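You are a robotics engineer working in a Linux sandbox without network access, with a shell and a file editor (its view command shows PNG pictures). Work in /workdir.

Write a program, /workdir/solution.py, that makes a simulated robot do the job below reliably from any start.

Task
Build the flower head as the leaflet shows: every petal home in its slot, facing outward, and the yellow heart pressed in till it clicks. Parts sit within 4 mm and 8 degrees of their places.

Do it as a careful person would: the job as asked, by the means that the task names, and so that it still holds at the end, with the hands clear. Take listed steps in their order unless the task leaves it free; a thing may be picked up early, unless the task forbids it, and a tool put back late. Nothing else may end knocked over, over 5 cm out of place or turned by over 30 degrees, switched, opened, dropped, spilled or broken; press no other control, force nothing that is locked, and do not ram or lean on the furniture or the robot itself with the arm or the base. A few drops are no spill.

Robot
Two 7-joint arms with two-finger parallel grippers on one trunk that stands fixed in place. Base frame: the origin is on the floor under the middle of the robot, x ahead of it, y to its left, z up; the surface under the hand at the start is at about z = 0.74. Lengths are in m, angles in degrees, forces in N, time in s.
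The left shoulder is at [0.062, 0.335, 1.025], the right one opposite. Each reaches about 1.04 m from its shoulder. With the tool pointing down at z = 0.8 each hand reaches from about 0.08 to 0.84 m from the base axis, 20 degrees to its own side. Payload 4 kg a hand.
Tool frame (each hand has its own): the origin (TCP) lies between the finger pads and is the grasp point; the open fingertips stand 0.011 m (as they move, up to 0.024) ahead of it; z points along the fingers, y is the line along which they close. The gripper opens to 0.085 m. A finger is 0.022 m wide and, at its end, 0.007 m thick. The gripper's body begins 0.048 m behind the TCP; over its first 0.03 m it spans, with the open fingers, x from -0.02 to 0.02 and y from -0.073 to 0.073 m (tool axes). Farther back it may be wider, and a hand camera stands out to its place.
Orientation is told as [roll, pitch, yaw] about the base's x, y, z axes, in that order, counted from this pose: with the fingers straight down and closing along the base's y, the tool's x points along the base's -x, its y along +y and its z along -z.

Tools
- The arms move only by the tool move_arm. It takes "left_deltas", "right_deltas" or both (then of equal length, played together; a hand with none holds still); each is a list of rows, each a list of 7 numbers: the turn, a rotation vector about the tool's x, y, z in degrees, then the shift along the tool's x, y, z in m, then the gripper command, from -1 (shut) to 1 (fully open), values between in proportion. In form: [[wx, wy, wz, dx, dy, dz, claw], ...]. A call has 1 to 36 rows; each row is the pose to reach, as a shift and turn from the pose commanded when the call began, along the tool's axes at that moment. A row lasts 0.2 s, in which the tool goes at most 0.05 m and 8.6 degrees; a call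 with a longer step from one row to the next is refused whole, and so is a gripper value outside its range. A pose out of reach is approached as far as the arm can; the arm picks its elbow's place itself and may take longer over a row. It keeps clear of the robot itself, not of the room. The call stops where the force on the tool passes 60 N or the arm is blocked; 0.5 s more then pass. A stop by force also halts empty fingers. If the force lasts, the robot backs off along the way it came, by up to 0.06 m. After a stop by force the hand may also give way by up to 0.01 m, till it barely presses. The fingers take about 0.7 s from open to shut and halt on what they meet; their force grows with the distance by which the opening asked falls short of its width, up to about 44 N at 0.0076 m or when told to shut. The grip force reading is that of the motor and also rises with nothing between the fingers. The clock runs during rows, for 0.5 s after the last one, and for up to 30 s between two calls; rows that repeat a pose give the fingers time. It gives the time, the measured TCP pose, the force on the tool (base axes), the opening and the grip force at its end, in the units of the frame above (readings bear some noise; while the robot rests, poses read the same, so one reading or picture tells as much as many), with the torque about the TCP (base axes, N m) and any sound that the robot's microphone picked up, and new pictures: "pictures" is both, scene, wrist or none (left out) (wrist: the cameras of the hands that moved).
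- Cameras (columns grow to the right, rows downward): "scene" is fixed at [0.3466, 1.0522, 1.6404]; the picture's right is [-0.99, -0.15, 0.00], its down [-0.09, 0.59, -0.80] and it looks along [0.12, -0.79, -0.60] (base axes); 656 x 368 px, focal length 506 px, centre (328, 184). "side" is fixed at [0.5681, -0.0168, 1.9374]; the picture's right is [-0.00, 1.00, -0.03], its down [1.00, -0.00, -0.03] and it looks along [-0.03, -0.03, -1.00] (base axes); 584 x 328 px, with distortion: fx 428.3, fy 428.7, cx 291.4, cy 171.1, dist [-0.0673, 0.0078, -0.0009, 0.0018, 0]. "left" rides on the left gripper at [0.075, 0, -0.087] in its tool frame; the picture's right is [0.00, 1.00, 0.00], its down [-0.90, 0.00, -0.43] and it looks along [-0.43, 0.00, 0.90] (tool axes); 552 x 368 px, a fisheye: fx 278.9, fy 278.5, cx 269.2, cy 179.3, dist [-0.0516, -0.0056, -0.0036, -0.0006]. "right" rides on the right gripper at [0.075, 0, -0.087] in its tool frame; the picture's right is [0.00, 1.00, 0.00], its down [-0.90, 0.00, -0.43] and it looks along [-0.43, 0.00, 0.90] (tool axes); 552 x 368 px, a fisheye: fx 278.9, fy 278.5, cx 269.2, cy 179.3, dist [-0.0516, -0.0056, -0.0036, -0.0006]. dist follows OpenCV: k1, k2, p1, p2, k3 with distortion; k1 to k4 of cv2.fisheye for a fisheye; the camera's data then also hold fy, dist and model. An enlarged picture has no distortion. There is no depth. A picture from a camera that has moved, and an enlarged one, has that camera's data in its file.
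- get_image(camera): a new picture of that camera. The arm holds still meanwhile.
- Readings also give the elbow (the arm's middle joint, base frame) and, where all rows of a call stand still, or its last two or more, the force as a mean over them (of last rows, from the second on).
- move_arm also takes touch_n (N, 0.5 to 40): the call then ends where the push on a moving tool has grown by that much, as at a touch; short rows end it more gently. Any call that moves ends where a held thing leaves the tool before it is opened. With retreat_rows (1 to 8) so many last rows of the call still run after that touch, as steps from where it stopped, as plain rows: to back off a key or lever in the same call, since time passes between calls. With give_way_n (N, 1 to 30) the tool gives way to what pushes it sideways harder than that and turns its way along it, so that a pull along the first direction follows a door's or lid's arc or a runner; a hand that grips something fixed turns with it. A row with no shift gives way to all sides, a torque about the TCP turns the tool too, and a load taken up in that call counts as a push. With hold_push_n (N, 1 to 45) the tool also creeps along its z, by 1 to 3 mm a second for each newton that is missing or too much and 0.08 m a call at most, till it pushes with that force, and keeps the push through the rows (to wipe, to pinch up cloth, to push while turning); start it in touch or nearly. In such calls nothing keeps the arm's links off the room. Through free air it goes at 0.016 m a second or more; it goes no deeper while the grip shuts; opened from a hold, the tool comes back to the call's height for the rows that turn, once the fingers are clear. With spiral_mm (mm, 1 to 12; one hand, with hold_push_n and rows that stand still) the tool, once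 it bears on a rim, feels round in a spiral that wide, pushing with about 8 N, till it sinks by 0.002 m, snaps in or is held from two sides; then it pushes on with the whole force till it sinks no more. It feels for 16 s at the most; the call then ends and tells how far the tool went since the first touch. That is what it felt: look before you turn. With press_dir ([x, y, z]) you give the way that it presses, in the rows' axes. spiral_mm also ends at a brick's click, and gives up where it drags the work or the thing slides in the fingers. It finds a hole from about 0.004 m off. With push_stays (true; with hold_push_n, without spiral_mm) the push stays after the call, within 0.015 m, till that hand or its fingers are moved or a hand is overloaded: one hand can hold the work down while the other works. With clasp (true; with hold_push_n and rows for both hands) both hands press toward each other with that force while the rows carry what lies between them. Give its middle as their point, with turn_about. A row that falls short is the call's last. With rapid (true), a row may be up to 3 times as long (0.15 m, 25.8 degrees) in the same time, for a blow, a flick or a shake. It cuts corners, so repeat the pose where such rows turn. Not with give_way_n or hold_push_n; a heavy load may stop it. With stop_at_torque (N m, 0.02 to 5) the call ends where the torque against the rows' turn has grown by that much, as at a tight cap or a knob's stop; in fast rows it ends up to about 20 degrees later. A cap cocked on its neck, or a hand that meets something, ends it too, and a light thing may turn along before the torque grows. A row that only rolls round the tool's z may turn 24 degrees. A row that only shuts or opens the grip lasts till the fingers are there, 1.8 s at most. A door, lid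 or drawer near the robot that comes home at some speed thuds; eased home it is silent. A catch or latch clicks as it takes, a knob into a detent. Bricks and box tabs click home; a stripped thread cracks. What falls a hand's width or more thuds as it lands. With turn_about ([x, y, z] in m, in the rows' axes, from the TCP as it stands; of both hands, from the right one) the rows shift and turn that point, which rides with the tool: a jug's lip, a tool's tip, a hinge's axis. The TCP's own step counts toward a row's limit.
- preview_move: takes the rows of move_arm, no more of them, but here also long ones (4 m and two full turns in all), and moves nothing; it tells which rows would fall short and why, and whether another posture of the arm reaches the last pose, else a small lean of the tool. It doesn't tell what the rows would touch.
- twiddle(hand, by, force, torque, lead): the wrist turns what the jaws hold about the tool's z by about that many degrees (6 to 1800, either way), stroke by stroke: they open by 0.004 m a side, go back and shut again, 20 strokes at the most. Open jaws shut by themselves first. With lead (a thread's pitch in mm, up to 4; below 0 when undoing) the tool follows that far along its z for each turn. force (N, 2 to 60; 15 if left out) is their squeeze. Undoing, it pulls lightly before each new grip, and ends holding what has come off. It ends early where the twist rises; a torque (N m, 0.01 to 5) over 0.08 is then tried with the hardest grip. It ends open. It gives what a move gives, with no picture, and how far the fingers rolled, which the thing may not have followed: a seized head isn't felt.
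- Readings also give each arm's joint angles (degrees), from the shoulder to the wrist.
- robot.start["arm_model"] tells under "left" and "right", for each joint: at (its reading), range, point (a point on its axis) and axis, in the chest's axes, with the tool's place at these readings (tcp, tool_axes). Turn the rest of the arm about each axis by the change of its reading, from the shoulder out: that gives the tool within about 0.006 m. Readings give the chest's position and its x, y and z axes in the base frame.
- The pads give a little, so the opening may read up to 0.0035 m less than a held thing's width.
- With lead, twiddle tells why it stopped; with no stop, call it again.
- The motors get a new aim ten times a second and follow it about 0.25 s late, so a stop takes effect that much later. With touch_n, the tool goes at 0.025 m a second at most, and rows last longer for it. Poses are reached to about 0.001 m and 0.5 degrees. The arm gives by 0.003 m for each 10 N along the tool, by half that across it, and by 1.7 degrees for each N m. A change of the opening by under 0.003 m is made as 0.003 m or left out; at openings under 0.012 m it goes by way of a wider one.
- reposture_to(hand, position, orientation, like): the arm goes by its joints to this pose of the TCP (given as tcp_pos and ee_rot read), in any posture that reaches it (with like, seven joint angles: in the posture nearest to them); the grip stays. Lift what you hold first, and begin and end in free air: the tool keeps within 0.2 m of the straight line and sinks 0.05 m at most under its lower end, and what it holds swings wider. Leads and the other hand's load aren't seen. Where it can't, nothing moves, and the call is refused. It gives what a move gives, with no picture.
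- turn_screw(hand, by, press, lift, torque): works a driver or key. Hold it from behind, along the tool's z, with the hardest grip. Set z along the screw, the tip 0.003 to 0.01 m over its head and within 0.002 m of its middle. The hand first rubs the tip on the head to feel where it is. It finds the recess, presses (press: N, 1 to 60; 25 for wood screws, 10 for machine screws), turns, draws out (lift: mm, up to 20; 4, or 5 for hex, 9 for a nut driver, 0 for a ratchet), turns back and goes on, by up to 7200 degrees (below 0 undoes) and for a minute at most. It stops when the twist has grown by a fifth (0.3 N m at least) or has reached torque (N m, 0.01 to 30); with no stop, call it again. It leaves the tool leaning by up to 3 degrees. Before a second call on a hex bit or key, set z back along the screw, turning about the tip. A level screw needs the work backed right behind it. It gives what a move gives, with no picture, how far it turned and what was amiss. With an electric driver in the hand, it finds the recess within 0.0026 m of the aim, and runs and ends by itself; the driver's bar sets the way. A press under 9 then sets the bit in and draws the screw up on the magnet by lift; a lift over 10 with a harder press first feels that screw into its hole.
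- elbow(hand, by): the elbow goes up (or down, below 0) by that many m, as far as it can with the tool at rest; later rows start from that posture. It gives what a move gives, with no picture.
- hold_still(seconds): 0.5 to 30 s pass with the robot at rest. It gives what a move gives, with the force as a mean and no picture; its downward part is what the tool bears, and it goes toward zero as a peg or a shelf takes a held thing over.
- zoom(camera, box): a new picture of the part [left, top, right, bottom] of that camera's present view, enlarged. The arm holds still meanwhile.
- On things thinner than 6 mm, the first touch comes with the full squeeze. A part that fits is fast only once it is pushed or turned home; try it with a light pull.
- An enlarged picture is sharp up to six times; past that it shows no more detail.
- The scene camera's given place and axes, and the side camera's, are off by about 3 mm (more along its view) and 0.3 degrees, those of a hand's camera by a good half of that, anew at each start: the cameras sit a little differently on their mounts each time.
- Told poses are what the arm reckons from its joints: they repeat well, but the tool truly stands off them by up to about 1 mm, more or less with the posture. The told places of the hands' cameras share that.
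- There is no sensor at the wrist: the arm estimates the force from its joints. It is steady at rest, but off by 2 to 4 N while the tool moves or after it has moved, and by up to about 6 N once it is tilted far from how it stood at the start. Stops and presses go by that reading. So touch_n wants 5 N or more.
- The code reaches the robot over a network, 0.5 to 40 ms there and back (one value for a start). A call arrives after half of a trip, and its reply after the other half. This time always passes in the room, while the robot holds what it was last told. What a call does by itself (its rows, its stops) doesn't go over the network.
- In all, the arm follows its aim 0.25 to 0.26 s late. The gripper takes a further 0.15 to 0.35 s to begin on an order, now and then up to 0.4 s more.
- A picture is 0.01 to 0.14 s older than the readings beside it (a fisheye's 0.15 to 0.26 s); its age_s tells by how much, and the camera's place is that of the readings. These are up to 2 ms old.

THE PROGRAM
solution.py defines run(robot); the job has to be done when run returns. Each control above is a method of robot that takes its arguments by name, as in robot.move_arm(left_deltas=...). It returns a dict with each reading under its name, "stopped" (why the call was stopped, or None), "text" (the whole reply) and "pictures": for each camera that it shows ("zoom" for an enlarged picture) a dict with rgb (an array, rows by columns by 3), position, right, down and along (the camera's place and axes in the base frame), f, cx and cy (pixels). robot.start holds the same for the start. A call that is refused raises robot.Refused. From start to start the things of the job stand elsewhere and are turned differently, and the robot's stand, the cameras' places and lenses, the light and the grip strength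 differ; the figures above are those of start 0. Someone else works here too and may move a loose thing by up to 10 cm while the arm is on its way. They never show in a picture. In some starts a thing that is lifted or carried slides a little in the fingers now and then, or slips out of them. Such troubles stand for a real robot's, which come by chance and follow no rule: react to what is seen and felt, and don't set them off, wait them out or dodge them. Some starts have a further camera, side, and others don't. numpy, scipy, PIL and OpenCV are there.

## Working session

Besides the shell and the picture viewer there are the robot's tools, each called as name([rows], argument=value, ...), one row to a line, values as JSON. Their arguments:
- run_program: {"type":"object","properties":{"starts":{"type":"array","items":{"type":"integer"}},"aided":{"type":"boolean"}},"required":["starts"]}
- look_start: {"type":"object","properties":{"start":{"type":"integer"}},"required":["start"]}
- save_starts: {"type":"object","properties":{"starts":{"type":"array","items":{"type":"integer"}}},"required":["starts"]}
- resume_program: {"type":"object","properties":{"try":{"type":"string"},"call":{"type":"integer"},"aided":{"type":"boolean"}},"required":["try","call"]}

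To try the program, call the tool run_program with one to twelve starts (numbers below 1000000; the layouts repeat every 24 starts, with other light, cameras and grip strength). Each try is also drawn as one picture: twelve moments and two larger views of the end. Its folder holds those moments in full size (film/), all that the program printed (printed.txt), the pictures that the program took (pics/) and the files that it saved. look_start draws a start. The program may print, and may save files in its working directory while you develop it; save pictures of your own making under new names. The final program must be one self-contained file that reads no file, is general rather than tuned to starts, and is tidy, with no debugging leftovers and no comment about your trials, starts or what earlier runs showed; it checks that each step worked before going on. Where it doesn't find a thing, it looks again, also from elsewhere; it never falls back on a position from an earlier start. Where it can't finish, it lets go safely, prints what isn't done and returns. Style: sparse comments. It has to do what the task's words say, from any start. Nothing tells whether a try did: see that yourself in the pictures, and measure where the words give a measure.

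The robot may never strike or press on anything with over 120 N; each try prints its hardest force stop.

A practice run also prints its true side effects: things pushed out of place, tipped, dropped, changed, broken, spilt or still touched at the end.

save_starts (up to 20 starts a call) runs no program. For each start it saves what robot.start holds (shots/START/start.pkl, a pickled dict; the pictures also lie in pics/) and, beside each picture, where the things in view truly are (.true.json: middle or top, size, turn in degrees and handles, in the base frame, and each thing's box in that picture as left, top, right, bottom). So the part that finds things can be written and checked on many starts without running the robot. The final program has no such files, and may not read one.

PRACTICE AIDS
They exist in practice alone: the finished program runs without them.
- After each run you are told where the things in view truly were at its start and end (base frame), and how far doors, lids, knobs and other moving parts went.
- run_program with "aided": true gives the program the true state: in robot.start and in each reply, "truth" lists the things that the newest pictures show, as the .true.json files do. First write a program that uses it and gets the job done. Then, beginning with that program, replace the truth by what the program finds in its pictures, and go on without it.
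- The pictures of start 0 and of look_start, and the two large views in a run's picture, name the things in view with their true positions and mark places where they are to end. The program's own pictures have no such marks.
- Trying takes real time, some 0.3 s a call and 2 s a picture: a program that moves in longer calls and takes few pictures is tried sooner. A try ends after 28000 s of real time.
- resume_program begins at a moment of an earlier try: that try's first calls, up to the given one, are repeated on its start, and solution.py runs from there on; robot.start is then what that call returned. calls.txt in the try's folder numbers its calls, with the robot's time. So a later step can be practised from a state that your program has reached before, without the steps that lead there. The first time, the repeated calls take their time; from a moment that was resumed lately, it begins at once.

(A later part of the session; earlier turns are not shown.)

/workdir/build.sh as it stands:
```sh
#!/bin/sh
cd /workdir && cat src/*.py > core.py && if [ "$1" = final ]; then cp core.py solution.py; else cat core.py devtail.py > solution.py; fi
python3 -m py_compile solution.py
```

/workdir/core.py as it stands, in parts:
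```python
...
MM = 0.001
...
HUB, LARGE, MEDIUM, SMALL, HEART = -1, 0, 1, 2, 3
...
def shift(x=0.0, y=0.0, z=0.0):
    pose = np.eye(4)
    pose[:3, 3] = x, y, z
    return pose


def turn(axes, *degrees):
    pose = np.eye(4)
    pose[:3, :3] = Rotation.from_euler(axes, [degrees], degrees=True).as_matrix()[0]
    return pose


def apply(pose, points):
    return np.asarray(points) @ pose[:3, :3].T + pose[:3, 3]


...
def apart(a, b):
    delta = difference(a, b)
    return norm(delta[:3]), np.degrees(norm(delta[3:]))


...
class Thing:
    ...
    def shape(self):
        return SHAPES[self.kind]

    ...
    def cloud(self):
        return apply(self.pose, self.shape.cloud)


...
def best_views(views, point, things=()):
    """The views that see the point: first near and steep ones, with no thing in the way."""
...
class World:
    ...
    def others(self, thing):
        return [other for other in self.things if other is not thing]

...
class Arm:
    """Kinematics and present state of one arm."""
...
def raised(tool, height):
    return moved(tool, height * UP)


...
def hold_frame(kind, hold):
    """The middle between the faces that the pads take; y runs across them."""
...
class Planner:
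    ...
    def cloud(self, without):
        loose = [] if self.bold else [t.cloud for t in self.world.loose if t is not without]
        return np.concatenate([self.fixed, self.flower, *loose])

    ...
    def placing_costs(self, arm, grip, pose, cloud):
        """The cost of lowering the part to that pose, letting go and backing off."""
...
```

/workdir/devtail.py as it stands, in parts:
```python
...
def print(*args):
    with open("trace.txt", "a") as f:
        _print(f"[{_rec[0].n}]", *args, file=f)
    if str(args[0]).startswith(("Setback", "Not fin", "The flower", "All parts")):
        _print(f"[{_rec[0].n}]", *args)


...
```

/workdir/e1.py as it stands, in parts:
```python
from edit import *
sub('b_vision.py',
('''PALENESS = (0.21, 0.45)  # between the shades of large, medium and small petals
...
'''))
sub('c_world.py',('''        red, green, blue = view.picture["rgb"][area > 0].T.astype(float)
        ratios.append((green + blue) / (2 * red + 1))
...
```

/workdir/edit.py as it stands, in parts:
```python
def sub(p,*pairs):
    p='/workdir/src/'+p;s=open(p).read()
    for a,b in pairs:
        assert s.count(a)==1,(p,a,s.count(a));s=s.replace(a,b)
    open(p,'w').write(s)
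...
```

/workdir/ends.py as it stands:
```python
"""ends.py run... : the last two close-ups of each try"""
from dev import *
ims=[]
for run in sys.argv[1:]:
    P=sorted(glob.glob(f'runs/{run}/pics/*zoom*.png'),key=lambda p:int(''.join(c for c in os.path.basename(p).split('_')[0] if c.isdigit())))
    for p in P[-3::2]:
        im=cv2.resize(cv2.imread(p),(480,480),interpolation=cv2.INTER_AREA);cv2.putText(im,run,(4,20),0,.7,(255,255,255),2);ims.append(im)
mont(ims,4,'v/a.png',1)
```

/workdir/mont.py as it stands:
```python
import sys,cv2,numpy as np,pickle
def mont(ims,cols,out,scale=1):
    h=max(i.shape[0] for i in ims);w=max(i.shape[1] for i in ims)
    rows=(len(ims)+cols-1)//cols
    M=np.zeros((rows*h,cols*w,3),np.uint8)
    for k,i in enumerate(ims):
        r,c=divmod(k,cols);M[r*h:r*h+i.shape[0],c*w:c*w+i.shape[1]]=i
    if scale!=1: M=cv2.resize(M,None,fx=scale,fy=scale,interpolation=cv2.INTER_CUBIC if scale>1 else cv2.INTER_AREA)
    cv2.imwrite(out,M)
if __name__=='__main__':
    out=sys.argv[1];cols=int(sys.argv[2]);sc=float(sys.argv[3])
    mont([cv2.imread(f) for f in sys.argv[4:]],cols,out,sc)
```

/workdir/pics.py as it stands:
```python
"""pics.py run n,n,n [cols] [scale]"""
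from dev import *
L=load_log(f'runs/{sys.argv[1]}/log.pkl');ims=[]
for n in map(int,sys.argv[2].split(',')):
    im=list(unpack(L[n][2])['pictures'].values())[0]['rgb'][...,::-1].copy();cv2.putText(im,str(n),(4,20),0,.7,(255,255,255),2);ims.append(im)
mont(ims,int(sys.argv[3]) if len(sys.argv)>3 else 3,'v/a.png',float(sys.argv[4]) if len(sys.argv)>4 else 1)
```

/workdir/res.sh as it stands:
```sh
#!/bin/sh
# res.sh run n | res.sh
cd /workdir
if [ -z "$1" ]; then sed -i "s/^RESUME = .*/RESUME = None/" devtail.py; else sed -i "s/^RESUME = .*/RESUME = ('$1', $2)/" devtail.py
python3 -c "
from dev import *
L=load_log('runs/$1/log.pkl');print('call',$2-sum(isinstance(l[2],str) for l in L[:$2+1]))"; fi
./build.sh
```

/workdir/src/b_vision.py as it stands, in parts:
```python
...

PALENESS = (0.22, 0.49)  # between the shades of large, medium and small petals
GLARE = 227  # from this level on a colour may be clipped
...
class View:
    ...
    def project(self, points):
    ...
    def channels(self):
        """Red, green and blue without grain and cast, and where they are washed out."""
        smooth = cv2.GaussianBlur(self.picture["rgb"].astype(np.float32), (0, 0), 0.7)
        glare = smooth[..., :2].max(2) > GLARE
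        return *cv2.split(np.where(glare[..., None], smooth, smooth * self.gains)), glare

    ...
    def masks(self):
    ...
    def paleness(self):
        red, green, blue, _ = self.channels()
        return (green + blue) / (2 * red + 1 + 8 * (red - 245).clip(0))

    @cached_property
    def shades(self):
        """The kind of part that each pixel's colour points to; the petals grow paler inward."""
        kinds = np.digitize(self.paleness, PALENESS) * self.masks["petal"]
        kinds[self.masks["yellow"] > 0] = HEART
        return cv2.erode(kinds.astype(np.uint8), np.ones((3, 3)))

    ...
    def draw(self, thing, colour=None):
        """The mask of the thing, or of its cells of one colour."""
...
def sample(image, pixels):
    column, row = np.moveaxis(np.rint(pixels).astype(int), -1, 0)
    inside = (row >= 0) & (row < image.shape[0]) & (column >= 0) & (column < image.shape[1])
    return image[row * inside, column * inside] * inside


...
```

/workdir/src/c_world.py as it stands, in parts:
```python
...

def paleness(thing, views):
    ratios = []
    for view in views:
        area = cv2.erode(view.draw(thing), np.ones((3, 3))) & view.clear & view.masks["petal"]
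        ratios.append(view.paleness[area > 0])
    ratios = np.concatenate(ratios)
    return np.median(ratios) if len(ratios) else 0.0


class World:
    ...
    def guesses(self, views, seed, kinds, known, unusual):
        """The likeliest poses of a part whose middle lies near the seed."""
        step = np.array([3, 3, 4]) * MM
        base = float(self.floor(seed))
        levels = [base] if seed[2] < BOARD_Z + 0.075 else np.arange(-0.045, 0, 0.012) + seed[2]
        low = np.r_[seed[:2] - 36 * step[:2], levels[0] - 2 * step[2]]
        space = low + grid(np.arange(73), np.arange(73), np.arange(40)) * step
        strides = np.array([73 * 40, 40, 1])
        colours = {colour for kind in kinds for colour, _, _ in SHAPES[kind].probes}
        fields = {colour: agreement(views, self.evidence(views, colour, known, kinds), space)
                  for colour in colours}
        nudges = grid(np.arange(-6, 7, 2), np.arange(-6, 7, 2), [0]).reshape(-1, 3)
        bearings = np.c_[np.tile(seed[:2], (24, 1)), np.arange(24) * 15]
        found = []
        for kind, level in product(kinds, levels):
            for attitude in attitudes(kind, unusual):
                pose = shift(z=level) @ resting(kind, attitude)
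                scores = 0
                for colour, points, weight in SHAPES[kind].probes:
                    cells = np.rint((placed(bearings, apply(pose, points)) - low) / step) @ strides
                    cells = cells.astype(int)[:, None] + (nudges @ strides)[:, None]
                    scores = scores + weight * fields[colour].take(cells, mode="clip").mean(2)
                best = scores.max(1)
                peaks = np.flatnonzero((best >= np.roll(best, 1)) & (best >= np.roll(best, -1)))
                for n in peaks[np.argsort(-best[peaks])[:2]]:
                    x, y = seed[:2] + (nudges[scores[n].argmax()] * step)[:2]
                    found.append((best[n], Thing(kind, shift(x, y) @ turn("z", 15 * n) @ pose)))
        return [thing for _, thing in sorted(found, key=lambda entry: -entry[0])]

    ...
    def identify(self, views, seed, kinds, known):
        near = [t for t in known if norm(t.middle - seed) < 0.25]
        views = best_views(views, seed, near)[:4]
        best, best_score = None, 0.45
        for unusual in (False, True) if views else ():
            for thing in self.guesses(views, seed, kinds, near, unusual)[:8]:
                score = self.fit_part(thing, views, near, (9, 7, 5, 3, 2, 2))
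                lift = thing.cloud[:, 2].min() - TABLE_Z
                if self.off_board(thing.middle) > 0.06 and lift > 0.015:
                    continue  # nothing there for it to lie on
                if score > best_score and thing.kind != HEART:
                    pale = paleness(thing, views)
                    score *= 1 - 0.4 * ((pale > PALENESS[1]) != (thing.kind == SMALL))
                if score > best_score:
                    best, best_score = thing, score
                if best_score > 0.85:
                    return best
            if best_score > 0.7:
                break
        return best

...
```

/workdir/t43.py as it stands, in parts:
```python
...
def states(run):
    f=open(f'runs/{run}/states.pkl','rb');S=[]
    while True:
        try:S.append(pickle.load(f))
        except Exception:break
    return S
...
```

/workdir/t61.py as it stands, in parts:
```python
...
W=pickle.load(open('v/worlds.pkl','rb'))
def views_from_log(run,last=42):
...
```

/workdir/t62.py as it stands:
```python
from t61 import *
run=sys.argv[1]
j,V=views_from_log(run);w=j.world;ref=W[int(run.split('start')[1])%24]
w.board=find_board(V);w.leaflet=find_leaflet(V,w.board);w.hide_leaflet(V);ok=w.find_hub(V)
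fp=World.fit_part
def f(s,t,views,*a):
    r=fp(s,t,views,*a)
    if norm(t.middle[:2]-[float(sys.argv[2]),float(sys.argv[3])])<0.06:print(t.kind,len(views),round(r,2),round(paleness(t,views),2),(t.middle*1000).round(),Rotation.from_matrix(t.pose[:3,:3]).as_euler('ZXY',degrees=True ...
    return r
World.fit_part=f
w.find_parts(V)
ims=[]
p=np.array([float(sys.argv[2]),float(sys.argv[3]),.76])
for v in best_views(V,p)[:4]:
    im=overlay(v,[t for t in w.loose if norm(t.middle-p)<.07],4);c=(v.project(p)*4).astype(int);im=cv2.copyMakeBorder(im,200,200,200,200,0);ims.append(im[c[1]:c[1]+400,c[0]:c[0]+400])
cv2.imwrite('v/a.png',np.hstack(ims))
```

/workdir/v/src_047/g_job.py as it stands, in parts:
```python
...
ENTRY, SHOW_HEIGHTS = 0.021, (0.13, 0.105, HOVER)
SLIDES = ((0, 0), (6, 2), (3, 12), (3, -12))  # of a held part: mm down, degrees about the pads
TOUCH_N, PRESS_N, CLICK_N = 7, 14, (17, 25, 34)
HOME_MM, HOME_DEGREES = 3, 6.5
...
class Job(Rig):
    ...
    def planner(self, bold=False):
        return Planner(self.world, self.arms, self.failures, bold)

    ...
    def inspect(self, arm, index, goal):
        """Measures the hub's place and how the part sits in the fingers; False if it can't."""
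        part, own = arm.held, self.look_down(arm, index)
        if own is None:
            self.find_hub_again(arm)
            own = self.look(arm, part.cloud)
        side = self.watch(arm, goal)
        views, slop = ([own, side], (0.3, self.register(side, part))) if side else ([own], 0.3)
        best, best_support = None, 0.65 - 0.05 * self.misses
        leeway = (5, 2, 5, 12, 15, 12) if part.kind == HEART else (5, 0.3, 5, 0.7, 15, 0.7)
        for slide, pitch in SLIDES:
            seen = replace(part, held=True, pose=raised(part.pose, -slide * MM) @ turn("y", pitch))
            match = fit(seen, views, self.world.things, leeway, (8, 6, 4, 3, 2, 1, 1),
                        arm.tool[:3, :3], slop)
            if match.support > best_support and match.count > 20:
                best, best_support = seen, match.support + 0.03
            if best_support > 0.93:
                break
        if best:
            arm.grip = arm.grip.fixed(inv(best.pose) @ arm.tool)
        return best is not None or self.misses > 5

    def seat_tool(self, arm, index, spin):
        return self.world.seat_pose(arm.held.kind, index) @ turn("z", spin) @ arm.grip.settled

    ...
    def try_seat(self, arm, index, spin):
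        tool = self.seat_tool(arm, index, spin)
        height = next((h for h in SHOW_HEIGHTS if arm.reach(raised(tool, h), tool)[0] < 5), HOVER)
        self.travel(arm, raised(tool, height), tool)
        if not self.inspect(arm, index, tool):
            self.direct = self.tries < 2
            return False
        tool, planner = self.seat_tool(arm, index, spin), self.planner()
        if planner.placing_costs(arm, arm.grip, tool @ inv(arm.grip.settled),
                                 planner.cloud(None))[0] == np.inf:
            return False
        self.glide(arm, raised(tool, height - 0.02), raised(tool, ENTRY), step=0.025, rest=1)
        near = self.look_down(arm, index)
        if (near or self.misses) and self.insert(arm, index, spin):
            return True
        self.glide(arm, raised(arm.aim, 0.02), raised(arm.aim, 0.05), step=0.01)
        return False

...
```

View /workdir/v/a.png

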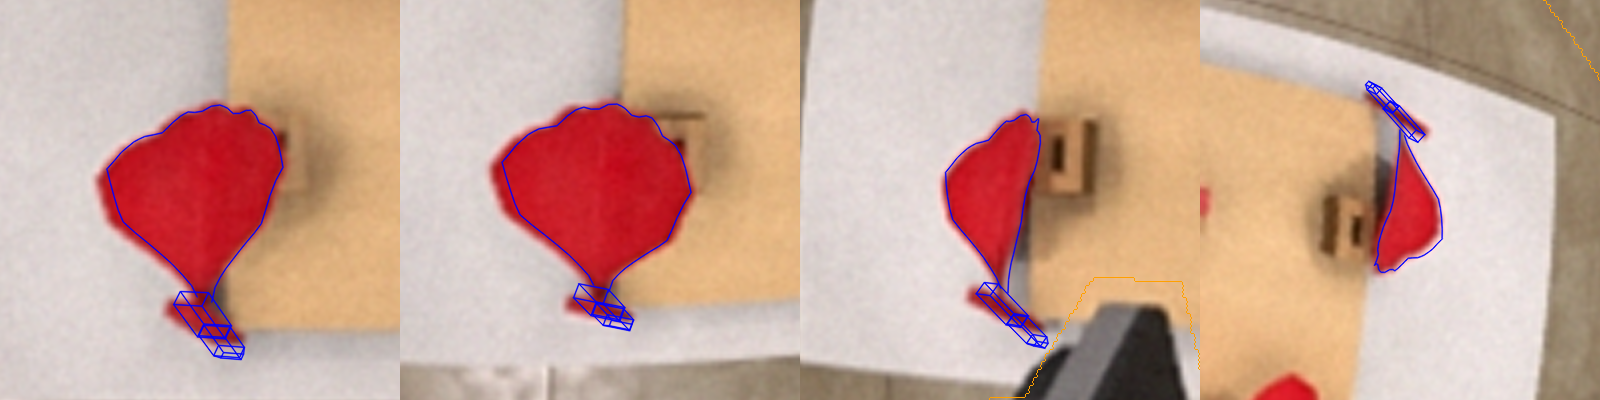

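```bash
cd /workdir; cat src/a_shapes.py
```

```text
"""Builds the flower head: large, medium and small petals into the hub, then the heart."""
from collections import Counter
from contextlib import suppress
from copy import copy
from dataclasses import dataclass, replace
from functools import cache, cached_property
from itertools import product

import cv2
import numpy as np
from numpy.linalg import inv, norm
from scipy.ndimage import distance_transform_edt, gaussian_filter1d, uniform_filter
from scipy.spatial import cKDTree
from scipy.spatial.transform import Rotation

MM = 0.001
UP = np.array([0.0, 0.0, 1.0])
TABLE_Z, BOARD_Z = 0.74, 0.749
HUB, LARGE, MEDIUM, SMALL, HEART = -1, 0, 1, 2, 3
NAMES = ("large petal", "medium petal", "small petal", "heart")

# Per kind of part: number of seats, their radius, height over the hub's foot and first bearing.
RINGS = ((7, 0.058, 0.0755, 0), (6, 0.041, 0.0815, 30), (5, 0.024, 0.0875, 0), (1, 0, 0.0875, 0))

# A petal's origin is its shoulder; z runs up the block, x toward the blade. In tenths of a mm.
BLADE_OUTLINES = (
    """69,-38,82 105,-55,108 138,-93,136 168,-134,161 193,-176,185 216,-220,209 238,-263,231
    259,-307,254 280,-350,276 304,-378,297 344,-395,320 385,-413,340 426,-431,353 467,-449,358
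    493,-432,355 521,-416,354 551,-400,353 579,-382,353 606,-364,353 625,-347,353 643,-329,353
    661,-294,352 677,-258,347 700,-240,344 722,-222,341 741,-201,335 754,-184,330 766,-150,320
    763,-124,313 762,-105,310 767,-76,307 792,-41,310 797,-21,313 802,-2,317 793,34,323
    780,53,326 768,71,328 763,108,330 768,145,328 756,181,325 729,213,323 705,233,322
    680,254,323 664,290,331 646,325,344 628,344,351 609,362,357 583,379,362 557,396,367
    529,412,368 500,428,370 471,447,372 437,433,365 403,418,353 371,404,337 339,391,319
    308,378,299 283,346,277 255,293,248 229,239,219 201,186,191 171,136,163 140,93,136
    106,54,108 69,36,81""",
    """44,-33,124 81,-53,167 102,-84,201 120,-117,232 138,-155,263 154,-194,295 169,-234,327
    183,-274,358 199,-312,390 230,-332,424 268,-351,459 309,-373,491 351,-395,513 394,-373,519
    437,-351,529 482,-323,539 498,-308,543 515,-293,547 533,-262,549 549,-229,547 582,-204,552
    600,-186,551 619,-164,549 630,-133,540 627,-101,530 632,-68,527 642,-53,531 653,-37,537
    660,-19,541 664,-1,546 656,32,550 633,64,548 628,97,549 632,130,550 626,147,547 619,164,543
    594,193,535 572,210,530 550,228,524 535,260,530 518,290,539 501,306,543 484,322,545
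    455,340,545 429,356,544 393,374,537 354,394,531 311,372,501 270,351,467 232,332,429
    202,312,394 183,267,355 166,220,317 148,174,279 128,128,242 105,87,204 83,53,169 58,35,133""",
    """65,-50,164 80,-75,201 92,-104,236 102,-135,273 110,-169,313 116,-204,355 122,-238,397
    139,-253,436 161,-267,480 184,-283,520 211,-301,557 257,-278,581 302,-254,609 334,-227,629
    349,-204,635 363,-178,638 393,-155,653 415,-129,658 424,-106,653 425,-59,638 444,-28,658
    450,-3,669 444,23,670 428,48,662 424,72,661 426,99,663 417,124,654 395,149,636 365,173,615
    341,218,623 326,233,623 310,247,621 277,266,609 246,281,593 216,298,576 189,281,535
    165,265,490 143,251,445 125,237,403 120,207,364 114,176,326 107,144,288 97,113,250 84,80,209
    67,50,167""",
)
BLADE_RIBS = ("30,0,60 210,0,162 397,0,245 593,0,300 800,0,315",
              "30,0,110 173,0,250 324,0,368 486,0,469 662,0,545",
              "30,0,90 117,0,232 216,0,387 326,0,533 448,0,668")
LYING_PITCH, SEATED_PITCH = (31, 47, 64, 80.6), (2.2, 2.2, 3.2, 0)


# ---------------------------------------------------------------- geometry

def shift(x=0.0, y=0.0, z=0.0):
    pose = np.eye(4)
    pose[:3, 3] = x, y, z
    return pose


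def turn(axes, *degrees):
    pose = np.eye(4)
    pose[:3, :3] = Rotation.from_euler(axes, [degrees], degrees=True).as_matrix()[0]
    return pose


def apply(pose, points):
    return np.asarray(points) @ pose[:3, :3].T + pose[:3, 3]


def moved(pose, offset, twist=(0, 0, 0)):
    """The pose shifted, and turned about its own origin, along the base's axes."""
    out = pose.copy()
    out[:3, 3] += offset
    out[:3, :3] = Rotation.from_rotvec(twist).as_matrix() @ pose[:3, :3]
    return out


def difference(start, end):
    """Shift and rotation vector from one pose to another, along the base's axes."""
    twist = Rotation.from_matrix(end[:3, :3] @ start[:3, :3].T).as_rotvec()
    return np.r_[end[:3, 3] - start[:3, 3], twist]


def apart(a, b):
    delta = difference(a, b)
    return norm(delta[:3]), np.degrees(norm(delta[3:]))


def unit(vectors):
    return vectors / np.maximum(norm(vectors, axis=-1, keepdims=True), 1e-12)


def grid(*axes):
    return np.stack(np.meshgrid(*axes, indexing="ij"), -1)


def thin(points, cell):
    keys = np.round(points / cell).astype(np.int64) @ [1, 1 << 16, 1 << 32]
    return points[np.unique(keys, return_index=True)[1]]


def skin(mesh, spacing):
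    """Points spread over a surface that is given as rows of vertices."""
    for axis in (0, 1):
        mesh = np.moveaxis(mesh, axis, 0)
        strips = [np.linspace(a, b, int(norm(b - a, axis=1).max() / spacing) + 2)
                  for a, b in zip(mesh, mesh[1:])]
        mesh = np.moveaxis(np.concatenate(strips), 0, axis)
    return thin(mesh.reshape(-1, 3), spacing)


def circle(radius, z, count=24):
    angle = np.arange(count) * 2 * np.pi / count
    return np.c_[radius * np.cos(angle), radius * np.sin(angle), np.full(count, z)]


def rectangle(half_x, half_y, z):
    return np.array([[1, 1, 1], [-1, 1, 1], [-1, -1, 1], [1, -1, 1]]) * [half_x, half_y, z]


def seat(kind, index):
    count, radius, height, bearing = RINGS[kind]
    return turn("z", bearing + 360 * index / count) @ shift(radius, 0, height)


class Shape:
    """Convex cells for drawing, edges for fitting and a point cloud for clearance checks."""

    def __init__(self, kind, spacing=2.5 * MM):
        self.kind, self.spacing = kind, spacing
        self.cells = []
        self.edges = np.zeros((0, 5, 3))  # two ends, two face normals, the way into the body
        self.edge_colours = np.zeros(0, str)
        self.cloud = np.zeros((0, 3))

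    def add_edges(self, colour, *columns):
        rows = np.stack(np.broadcast_arrays(*columns), -2).reshape(-1, 5, 3)
        self.edges = np.concatenate([self.edges, rows])
        self.edge_colours = np.r_[self.edge_colours, [colour] * len(rows)]

    def add_solid(self, rings, colour, sharp=True):
        rings = np.array(rings) * MM
        ahead = np.roll(rings, -1, 1)
        self.cells.append((colour, rings.reshape(-1, 3)))
        closed = np.concatenate([rings[:1] * [0, 0, 1], rings, rings[-1:] * [0, 0, 1]])
        closed = np.concatenate([closed, closed[:, :1]], 1)
        self.cloud = np.r_[self.cloud, skin(closed, self.spacing)]
        if sharp:
            sides = unit(np.cross(ahead[:-1] - rings[:-1], rings[1:] - rings[:-1]))
            cap = np.broadcast_to(UP, rings[:1].shape)
            below, above = np.concatenate([-cap, sides]), np.concatenate([sides, cap])
            behind = np.roll(sides, 1, 1)
            self.add_edges(colour, rings, ahead, below, above, -below - above)
            self.add_edges(colour, rings[:-1], rings[1:], sides, behind, -sides - behind)

    def add_opening(self, place, outline):
        outline = apply(place, outline * MM)
        ahead = np.roll(outline, -1, 0)
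        self.add_edges("green", outline, ahead, UP, -UP, np.cross(ahead - outline, UP))


def table_of(text):
    return np.array([row.split(",") for row in text.split()], float) * 0.1 * MM


def petal_shape(kind):
    shape = Shape(kind)
    half = 7 - kind
    shape.add_solid([rectangle(3.1, 6.4, 0), rectangle(3.1, 6.4, 19.9)], "petal")
    shape.add_solid([rectangle(1.3, half - 1.3, -16), rectangle(2.5, half, -13),
                     rectangle(2.5, half, 0)], "petal")
    outline, rib = table_of(BLADE_OUTLINES[kind]), table_of(BLADE_RIBS[kind])
    outline = np.r_[[rib[0] - [0, 3 * MM, 0]], outline, [rib[0] + [0, 3 * MM, 0]]]
    axis = unit(rib[-1] - rib[0])
    spine = np.stack([np.interp(outline @ axis, rib @ axis, column) for column in rib.T], 1)
    halfway = spine + (outline - spine) * [0.33, 0.5, 0.33]
    mesh = np.stack([spine, halfway, outline])
    for row, i in product(range(2), range(len(outline) - 1)):
        shape.cells.append(("petal", mesh[row:row + 2, i:i + 2].reshape(4, 3)))
    rim, inward = outline[1:-1], (halfway - outline)[1:-1]
    shape.add_edges("petal", rim[:-1], rim[1:], UP, -UP, inward[:-1] + inward[1:])
    blade = skin(mesh, shape.spacing)
    shape.cloud = np.r_[shape.cloud, blade]
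    shape.middle = blade.mean(0)
    root = rib[0] + (rib[1] - rib[0]) * 1.5 * MM / (rib[1, 0] - rib[0, 0]) + [0, 6.4 * MM, 0]
    flare = outline[outline[:, 1] > 0][-8 + kind // 2]
    ends = np.array([flare, [*flare[:2], rib[1, 2]]])
    neck = skin(np.array([[root, root + 2 * MM * UP], ends[::-1]]), MM)
    shape.neck = np.r_[neck, neck * [1, -1, 1]]  # a wedge that would slide out of the pads
    inside = thin(shape.cloud[shape.cloud[:, 2] > 0], 9 * MM)
    around = rim + 5 * MM * unit(rim - shape.middle)
    shape.probes = [("petal", inside, 1.0), ("petal", thin(around[4:-4], 6 * MM), -0.7)]
    return shape


def heart_shape():
    """The origin is the shoulder between pin and neck; z runs toward the head."""
    shape = Shape(HEART)
    shape.add_solid([circle(4.2, -13.8), circle(4.9, -11.8), circle(4.9, 0)], "green")
    shape.add_solid([circle(7.9, 0), circle(7.9, 22)], "green")
    stem = thin(shape.cloud, 6 * MM)
    shape.add_solid([circle(18, 22), circle(19.3, 34)], "yellow")
    shape.add_solid([circle(19.3, 33), circle(20.5, 42), circle(21, 51)], "yellow", sharp=False)
    shape.middle = np.array([0, 0, 35 * MM])
    head = np.concatenate([circle(12, z, 8) for z in (25, 35, 45)]) * MM
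    shape.probes = [("yellow", head, 0.6), ("green", stem * [0.5, 0.5, 1], 0.4)]
    return shape


def hub_shape():
    shape = Shape(HUB, 4 * MM)
    for radius, low, high in ((67, 0, 75.5), (49, 75.5, 81.5), (32, 81.5, 87.5)):
        shape.add_solid([circle(radius, low), circle(radius, high)], "green", sharp=False)
    for kind in (LARGE, MEDIUM, SMALL):
        for index in range(RINGS[kind][0]):
            shape.add_opening(seat(kind, index), rectangle(3.8, 8.3 - kind, 0))
    shape.add_opening(seat(HEART, 0), circle(6.15, 0, 12))
    shape.middle = np.array([0, 0, RINGS[MEDIUM][2]])
    return shape


SHAPES = [petal_shape(LARGE), petal_shape(MEDIUM), petal_shape(SMALL), heart_shape(), hub_shape()]


@dataclass(eq=False)
class Thing:
    kind: int
    pose: np.ndarray
    sunk: bool = False  # its tang or pin is hidden in a slot
    held: bool = False
    cleared: bool = False  # it lies where the flower won't shut it in

    @property
    def shape(self):
        return SHAPES[self.kind]

    @property
    def middle(self):
        return apply(self.pose, self.shape.middle)

    @property
    def cloud(self):
        return apply(self.pose, self.shape.cloud)


@cache
def gripper_boxes(opening):
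    """Centres, half sizes and axes of boxes round the gripper, in the tool frame."""
    pad = opening / MM / 2
    lean = np.arcsin((pad - 5.7) / 57.5)
    joint = np.array([pad + 7.5, 57.5 * np.cos(lean) - 77.5])
    tip, crank = joint[1] + 44.5, np.radians(40.1) - lean
    knuckle = np.array([30.6 + 31.5 * np.cos(crank) + 3.7 * np.sin(crank),
                        -83.5 + 31.5 * np.sin(crank) - 3.7 * np.cos(crank)])
    bars = [((pad + 3.75, tip), (pad + 3.75, tip - 38), 3.75, 11),
            ((pad + 7, tip - 19), (pad + 7, joint[1] - 6), 6.5, 8),
            (joint + [0, 5], (13.2, -77.5), 6, 19.5), (joint + [0, -1], joint + [23, -7], 7, 13.5),
            (joint + [18, -2], knuckle, 6, 13.5), (knuckle + [5, 0], (30.6, -83.5), 7, 13)]
    boxes = []
    for (a, b, thick, wide), side in product(bars, (1, -1)):
        a, b = np.multiply(a, [side, 1]), np.multiply(b, [side, 1])
        y, z = unit(b - a)
        boxes.append((np.r_[0, (a + b) / 2], (wide, thick, norm(b - a) / 2),
                      [[1, 0, 0], [0, z, y], [0, -y, z]]))
    level = np.eye(3)
    boxes += [((0, 0, -80), (30, 42, 15), level), ((0, 0, -120), (38, 38, 25), level),
              ((81.4, 0, -100.5), (16, 16, 15), turn("y", -25.4)[:3, :3]),
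              ((55, 0, -112), (20, 8, 5), level), ((-45, 0, -102), (12, 16, 14), level),
              ((12, 0, -160), (58, 46, 15), level), ((0, 0, -250), (46, 46, 105), level)]
    centres, halves, axes = (np.array(column, float) for column in zip(*boxes))
    return centres * MM, halves * MM, axes


@cache
def box_points(opening, steps):
    centres, halves, axes = gripper_boxes(opening)
    lattice = grid(*[np.linspace(-1, 1, steps)] * 3).reshape(-1, 3)
    return centres[:, None] + (lattice * halves[:, None]) @ axes.transpose(0, 2, 1)
```

```bash
cd /workdir; cat > e2.py <<'E'
from edit import *
sub('b_vision.py',
('PALENESS = (0.22, 0.49)  # between the shades of large, medium and small petals','PALENESS = (0, 0.22, 0.49, 1)  # the bounds of the shades of large, medium and small petals'),
('''        red, green, blue, _ = self.channels()
        return (green + blue) / (2 * red + 1 + 8 * (red - 245).clip(0))
''','''        red, green, blue, _ = self.channels()
        return self.masks["petal"] * (green + blue) / (2 * red + 1 + 8 * (red - 245).clip(0))
'''),
('kinds = np.digitize(self.paleness, PALENESS) * self.masks["petal"]','kinds = np.digitize(self.paleness, PALENESS[1:-1])'))
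sub('c_world.py',('''def paleness(thing, views):
    ratios = []
    for view in views:
        area = cv2.erode(view.draw(thing), np.ones((3, 3))) & view.clear & view.masks["petal"]
        ratios.append(view.paleness[area > 0])
    ratios = np.concatenate(ratios)
    return np.median(ratios) if len(ratios) else 0.0
''','''def off_shade(thing, views):
    """Whether what shows in a petal's place has the shade of another size."""
    if thing.kind == HEART:
        return False
    points = apply(thing.pose, thing.shape.probes[0][1])
    ratios = np.concatenate([sample(view.paleness, view.project(points)) for view in views])
    low, high = PALENESS[thing.kind:thing.kind + 2]
    return ratios.any() and not low - 0.02 < np.median(ratios[ratios > 0]) < high + 0.05
'''),
('''                    found.append((best[n], Thing(kind, shift(x, y) @ turn("z", 15 * n) @ pose)))
''','''                    thing = Thing(kind, shift(x, y) @ turn("z", 15 * n) @ pose)
                    found.append((best[n] - 0.25 * off_shade(thing, views), thing))
'''),
('''                if score > best_score and thing.kind != HEART:
                    pale = paleness(thing, views)
                    score *= 1 - 0.4 * ((pale > PALENESS[1]) != (thing.kind == SMALL))
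''','''                score *= 1 - 0.35 * off_shade(thing, views)
'''))
E
python e2.py; sed -i 's/round(paleness(t,views),2)/off_shade(t,views)/' t62.py; python t62.py 047_start63 .32 .544; ls -d runs/0[34]*_start* | wc -l
```

```text
1 4 0.64 False [325. 544. 761.] [ -1. -31.  40.]
0 4 0.96 False [325. 546. 757.] [  1. -35.  26.]
0 6 0.87 True [325. 546. 758.] [  1. -35.  25.]
64
```

```bash
cd /workdir; cat > e3.py <<'E'
from edit import *
sub('b_vision.py',
('''        return self.masks["petal"] * (green + blue) / (2 * red + 1 + 8 * (red - 245).clip(0))
''','''        ratios = (green + blue) / (2 * red + 1 + 8 * (red - 245).clip(0))
        return cv2.erode(ratios * self.masks["petal"], np.ones((3, 3)))
'''),
('''        kinds = np.digitize(self.paleness, PALENESS[1:-1])
        kinds[self.masks["yellow"] > 0] = HEART
        return cv2.erode(kinds.astype(np.uint8), np.ones((3, 3)))
''','''        kinds = np.digitize(self.paleness, PALENESS[1:-1]).astype(np.uint8)
        return np.maximum(kinds, HEART * cv2.erode(self.masks["yellow"], np.ones((3, 3))))
'''))
E
python e3.py; cat > t63.py <<'E'
from t61 import *
def one2(run):
    j,V=views_from_log(run);w=W[int(run.split('start')[1])%24];out=[]
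    for t in w.loose:
        if t.kind==HEART:continue
        views=best_views(V,t.middle,w.others(t))[:4];points=apply(t.pose,t.shape.probes[0][1])
        r=np.concatenate([sample(v.paleness,v.project(points)) for v in views]);r=r[r>0]
        out.append((t.kind,*np.percentile(r,[30,50]),int(run.split('start')[1])))
    return out
runs={}
for f in sorted(glob.glob('runs/0[34]*_start*/log.pkl')):
    run=f.split('/')[1]
    try:
        if states(run)[1][0]>55:runs[run.split('start')[1]]=run
    except Exception:pass
with Pool(2) as p:A=np.array(sum(p.map(one2,list(runs.values())),[]))
for k in range(3):
    a=A[A[:,0]==k];print(k,len(a),np.percentile(a[:,1],[0,1,5,50,95,99,100]),np.percentile(a[:,2],[0,1,5,50,95,99,100]),a[a[:,2].argsort()[[0,1,-2,-1]],3])
E
time python t63.py
```

```text
multiprocessing.pool.RemoteTraceback: 
"""
Traceback (most recent call last):
  File "/workdir/t63.py", line 7, in one2
    r=np.concatenate([sample(v.paleness,v.project(points)) for v in views]);r=r[r>0]
ValueError: need at least one array to concatenate
"""

The above exception was the direct cause of the following exception:

Traceback (most recent call last):
  File "/workdir/t63.py", line 16, in <module>
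    with Pool(2) as p:A=np.array(sum(p.map(one2,list(runs.values())),[]))
                                     ~~~~~^^^^^^^^^^^^^^^^^^^^^^^^^^
ValueError: need at least one array to concatenate

real	0m22.360s
user	0m36.771s
sys	0m2.704s
```

```bash
cd /workdir; sed -i 's/^        r=np.concatenate/        if len(V)<14 or not views:continue\n        r=np.concatenate/; s/^        out.append/        if len(r):out.append/' t63.py; time python t63.py
```

```text
0 341 [0.125 0.131 0.134 0.144 0.159 0.171 0.176] [0.139 0.143 0.146 0.156 0.174 0.187 0.19 ] [57. 57. 61. 61.]
1 297 [0.081 0.221 0.239 0.267 0.315 0.338 0.347] [0.087 0.228 0.247 0.276 0.329 0.351 0.37 ] [60. 59. 59. 59.]
2 245 [0.512 0.532 0.551 0.603 0.652 0.672 0.691] [0.52  0.547 0.57  0.615 0.671 0.691 0.705] [21. 21. 14. 45.]
real	0m23.259s
user	0m38.401s
sys	0m1.407s
```

```bash
cd /workdir; cat > e4.py <<'E'
from edit import *
sub('b_vision.py',('PALENESS = (0, 0.22, 0.49, 1)','PALENESS = (0, 0.21, 0.47, 1)'))
sub('c_world.py',('not low - 0.02 < np.median','not low < np.median'))
E
python e4.py; python t62.py 047_start63 .32 .544; python diag.py 047_start63 518-531 2>&1 | tail -20; python showlog.py 047_start63 500 531 | cut -c1-200
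```

```text
0 4 0.96 False [325. 546. 757.] [  1. -35.  26.]
0 6 0.87 False [325. 546. 758.] [  1. -35.  25.]
end 'Arm' object has no attribute 'gains'
500 move l 2r [0. 0. 0.] g85  [ 457.   208.7 1028.7] [0.2, -10.0, -90.3] F [0.1, -0.1, 0.5] w 0.0848   
501 zoom left
502 repo l   [ 376.3  127.6 1028.5] [0.2, -9.9, 0.1] F [-0.4, 0.3, 1.2] w 0.0848   
503 move l 2r [0. 0. 0.] g85  [ 376.3  127.6 1028.5] [0.2, -9.9, 0.1] F [-0.2, 0.3, 1.1] w 0.0848   
504 zoom left
505 repo l   [ 249.9  559.9 1080.1] [0.0, -0.1, -139.9] F [-1.3, -0.2, 2.7] w 0.0848   
506 move l 2r [0. 0. 0.] g85  [ 249.8  559.8 1080.1] [-0.1, -0.1, -139.9] F [-1.3, -0.3, 2.8] w 0.0848   
507 repo r   [444.4 -62.9 930.4] [-4.7, 52.0, -29.8] F [0.9, -0.7, 1.4] w 0.0852   
508 move r 1r [ 0. -0.  0.] g60  [444.4 -62.9 930.4] [-4.7, 52.0, -29.9] F [0.9, -0.7, 1.4] w 0.0604   
509 move r 3r [-32.4   1.9  25.4] g60  [444.3 -62.8 888.4] [-4.7, 52.0, -29.9] F [-1.0, 2.2, 1.5] w 0.0604   
510 move r 4r [-56.5   3.3  49.3] g60  [441.  -60.9 813.8] [-4.5, 51.9, -29.7] F [-0.2, 0.5, -0.5] w 0.0604   
511 zoom right
512 move r 1r [ 0. -0.  0.] g29  [441.1 -60.9 813.9] [-4.5, 51.9, -29.7] F [-0.2, 0.4, -0.4] w 0.0293   
513 move r 2r [ 1.7 -0.4 15.8] g29  [428.6 -55.6 805.5] [-3.5, 51.6, -28.9] F [-0.7, -0.1, 0.0] w 0.0293   
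514 move r 9r [ 0.  0. 40.] g29 {'touch_n': 9} [399.2 -42.4 780.4] [-3.6, 51.6, -29.0] F [-1.6, -0.4, -0.1] w 0.0293   
515 move r 1r [0. 0. 0.] g0  [400.2 -42.4 780.8] [-3.5, 51.6, -29.2] F [-1.8, 0.6, 1.0] w 0.0132   
516 move r 2r [ 6.3 -0.3 -5. ] g0  [400.  -42.9 788.6] [-3.6, 51.6, -29.3] F [-1.3, 0.5, -0.2] w 0.0132   
517 move r 8r [ 49.8  -2.6 -99.5] g0  [443.2 -62.6 889.7] [-3.5, 51.6, -29.3] F [0.0, 0.5, 1.0] w 0.0127   
518 move r 3r [ 86.6  -4.6 -68.4] g0  [ 442.5  -63.2 1000.1] [-3.6, 51.6, -29.3] F [-0.3, 0.6, 0.1] w 0.0127   
519 repo r   [455.7  18.  955.6] [-18.1, 16.6, -47.9] F [-0.4, -0.3, -0.5] w 0.0127   
520 repo r   [463.6 115.8 999.8] [0.0, -10.1, -60.5] F [-0.1, 0.9, -0.8] w 0.0127   
521 move r 2r [ 0.6 -0.   3.1] g0  [463.6 115.7 997. ] [0.0, -10.0, -60.5] F [0.3, 0.6, -0.3] w 0.0127   
522 zoom right
523 repo l   [ 555.5  333.  1028.2] [-0.1, -42.2, -115.0] F [-1.8, 0.7, -1.1] w 0.0848   
524 move l 2r [-0.  0.  0.] g85  [ 555.5  333.1 1028.4] [-0.1, -42.2, -115.0] F [-2.0, 0.4, -0.4] w 0.0848   
525 zoom left
526 repo r   [450.1 115.7 996.8] [0.0, -10.0, -132.4] F [0.1, 0.0, 0.4] w 0.0127   
527 move r 2r [0. 0. 0.] g0  [450.  115.8 996.6] [0.0, -10.0, -132.4] F [0.0, 0.1, 0.6] w 0.0127   
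528 zoom right
529 repo l   [ 419.6  351.2 1027.9] [0.0, -42.0, -80.0] F [-1.6, -0.9, -1.2] w 0.0848   
530 move l 2r [-0.  0. -0.] g85  [ 419.7  351.2 1027.9] [-0.1, -41.9, -80.0] F [-1.5, -0.8, -1.3] w 0.0848   
```

```bash
cd /workdir; cat >> dev.py <<'E'
Arm.gains=np.ones(3,np.float32)
E
cat diag.py; grep -n "^\[5[0-9][0-9]\]" runs/047_start63/trace.txt | cut -c1-250; python pics.py 047_start63 511,522,525,528,531 5 0.9
```

```text
"""diag.py run a-b,c-d [cols] : replays, prints every fit between these calls and draws them"""
from dev import *
def restore(J,R,run,a):
    S=[s for s in load_log(f'runs/{run}/states.pkl') if s[0]<=a]
    n,d=S[-1];d=pickle.loads(d);J.__dict__.update(d);R.n=n
    for arm in J.arms: arm.lens={**arm.lens,'rgb':np.zeros((368,552,3),np.uint8)}
def start(run,a,b=None):
    R=Replay(run,stop=b);J=Job(R);restore(J,R,run,a);return R,J
if __name__=='__main__':
    run=sys.argv[1];cols=int(sys.argv[3]) if len(sys.argv)>3 else 3
    ims=[];fit0=core.fit;view0=Rig.view
    def view(self,arm,pic):
        v=view0(self,arm,pic);v.n=R.n;return v
    Rig.view=view
    def fit1(thing,views,others,*args,**kw):
        before=thing.pose.copy();m=fit0(thing,views,others,*args,**kw)
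        if R.n>=a and len(views)<=int(os.environ.get('MAXV',3)) and all(getattr(v,'n',0)>=a for v in views):
            print(R.n,'kind',thing.kind,'views',[v.n for v in views],'sup %.2f n %d'%(m.support,m.count),'delta',(difference(np.eye(4),inv(before)@thing.pose)*np.repeat([1000,57.3],3)).round(1))
            for v in views:
                im=overlay(v,[thing]) if not os.environ.get('RAW') else overlay(v,[]);S=Sight(v,thing,others);p,g,o=S.edges(thing,0.001)
                for u,e in zip(v.project(p),o): cv2.circle(im,tuple(map(int,u)),1,(0,255,0) if abs(e)<1.3*(.45+.25e-3*S.scale) else (0,255,255),-1)
                cv2.putText(im,str(v.n),(4,20),0,.7,(255,255,255),2)
                if thing.kind!=HUB or os.environ.get('HUB'): ims.append(im)
        return m
    core.fit=fit1
    for span in sys.argv[2].split(','):
        a,b=map(int,span.split('-'));R,J=start(run,a,b+1)
        try: J.work()
        except (Diverged,Exception) as e: print('end',e)
    if ims: mont(ims[:int(os.environ.get('N',9))],cols,'v/a.png',float(os.environ.get('SC',1)))
48:[504] PICK right small petal False block 10 4 52 [6.  0.  1.5] 3.0 True
49:[525] hover False 0.0 35.0 [0. 0. 0. 0. 0. 0.]
50:[531] hover False 0.1 80.0 [0. 0. 0. 0. 0. 0.]
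51:[536] Setback: the right hand didn't arrive: it fell short.
52:[540] Setback: the right hand didn't arrive: it fell short.
53:[561] laid
```

View /workdir/v/a.png

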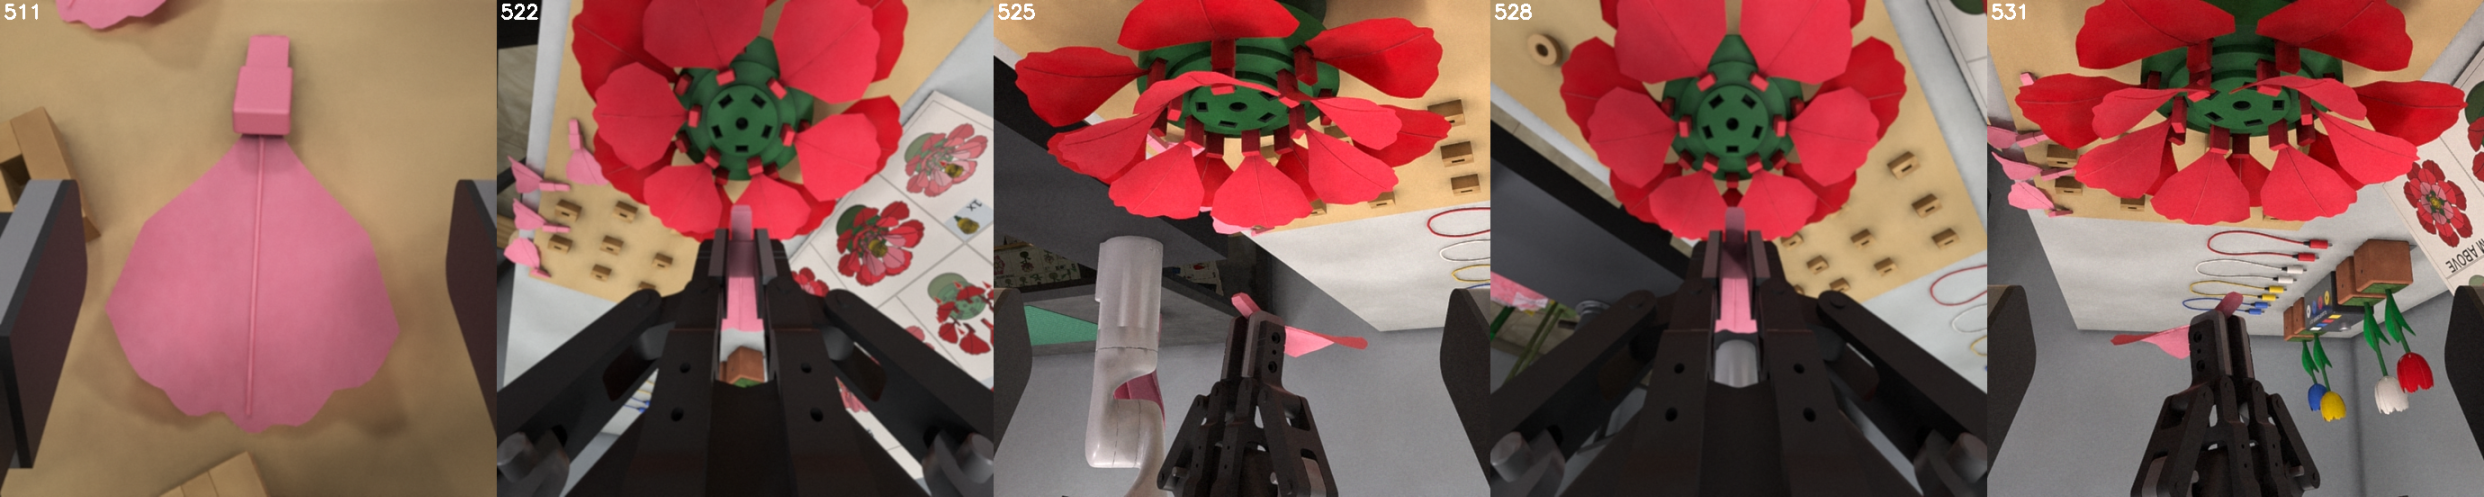

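```bash
cd /workdir; cat > e5.py <<'E'
from edit import *
sub('g_job.py',
('''SLIDES = ((0, 0), (6, 2), (3, 12), (3, -12))  # of a held part: mm down, degrees about the pads
''','''SLIDES = ((0, 0), (6, 2), (3, 12), (3, -12),  # of a held part: mm down, degrees about the pads
          *product([1], (28, -28, 44, -44, 60, -60, 76)))
'''),
('''        for slide, pitch in SLIDES:
            seen = replace(part, held=True, pose=raised(part.pose, -slide * MM) @ turn("y", pitch))
''','''        pads = hold_frame(part.kind, arm.grip.hold)
        for slide, pitch in SLIDES:
            if best_support > (0.93 if abs(pitch) < 20 else 0.75):
                break
            pose = raised(part.pose, -slide * MM) @ pads @ turn("y", pitch) @ inv(pads)
            seen = replace(part, held=True, pose=pose)
'''),
('''            if best_support > 0.93:
                break
        if best:''','''        if best:'''),
('''        tool, planner = self.seat_tool(arm, index, spin), self.planner()
        if planner.placing_costs(arm, arm.grip, tool @ inv(arm.grip.settled),
                                 planner.cloud(None))[0] == np.inf:
''','''        planned, tool, planner = tool, self.seat_tool(arm, index, spin), self.planner()
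        if apart(planned, tool)[1] > 20 or planner.placing_costs(
                arm, arm.grip, tool @ inv(arm.grip.settled), planner.cloud(None))[0] == np.inf:
'''))
E
python e5.py; N=40 python diag.py 047_start63 518-525 8 2>&1 | tail -20
```

```text
522 kind -1 views [522] sup 0.96 n 195 delta [-0.8  3.2  0.  -0.  -0.   0.3]
525 kind -1 views [525] sup 0.94 n 222 delta [-0.3 -1.3 -0.3 -0.  -0.  -0.1]
525 kind 2 views [522, 525] sup 0.00 n 62 delta [0. 0. 0. 0. 0. 0.]
525 kind 2 views [522, 525] sup 0.00 n 74 delta [ 0.  0. -0.  0.  0. -0.]
525 kind 2 views [522, 525] sup 0.38 n 93 delta [-14.3  -0.1  -5.6  -0.7  28.5  -0.3]
525 kind 2 views [522, 525] sup 0.00 n 38 delta [ 0.  0. -0. -0.  0. -0.]
525 kind 2 views [522, 525] sup 0.22 n 60 delta [-9.3 -0.   3.9  0.   1.5  0. ]
525 kind 2 views [522, 525] sup 0.00 n 28 delta [ 0.  0.  0.  0. -0.  0.]
525 kind 2 views [522, 525] sup 0.94 n 65 delta [-2.9  0.   1.7  0.5  8.5  0.5]
end end
```

```bash
cd /workdir; awk 'length>100' src/*.py; ./res.sh; python ends.py 047_start45 047_start46 047_start47 047_start60 047_start62 047_start63 047_start64
```

```text
(no output)
```

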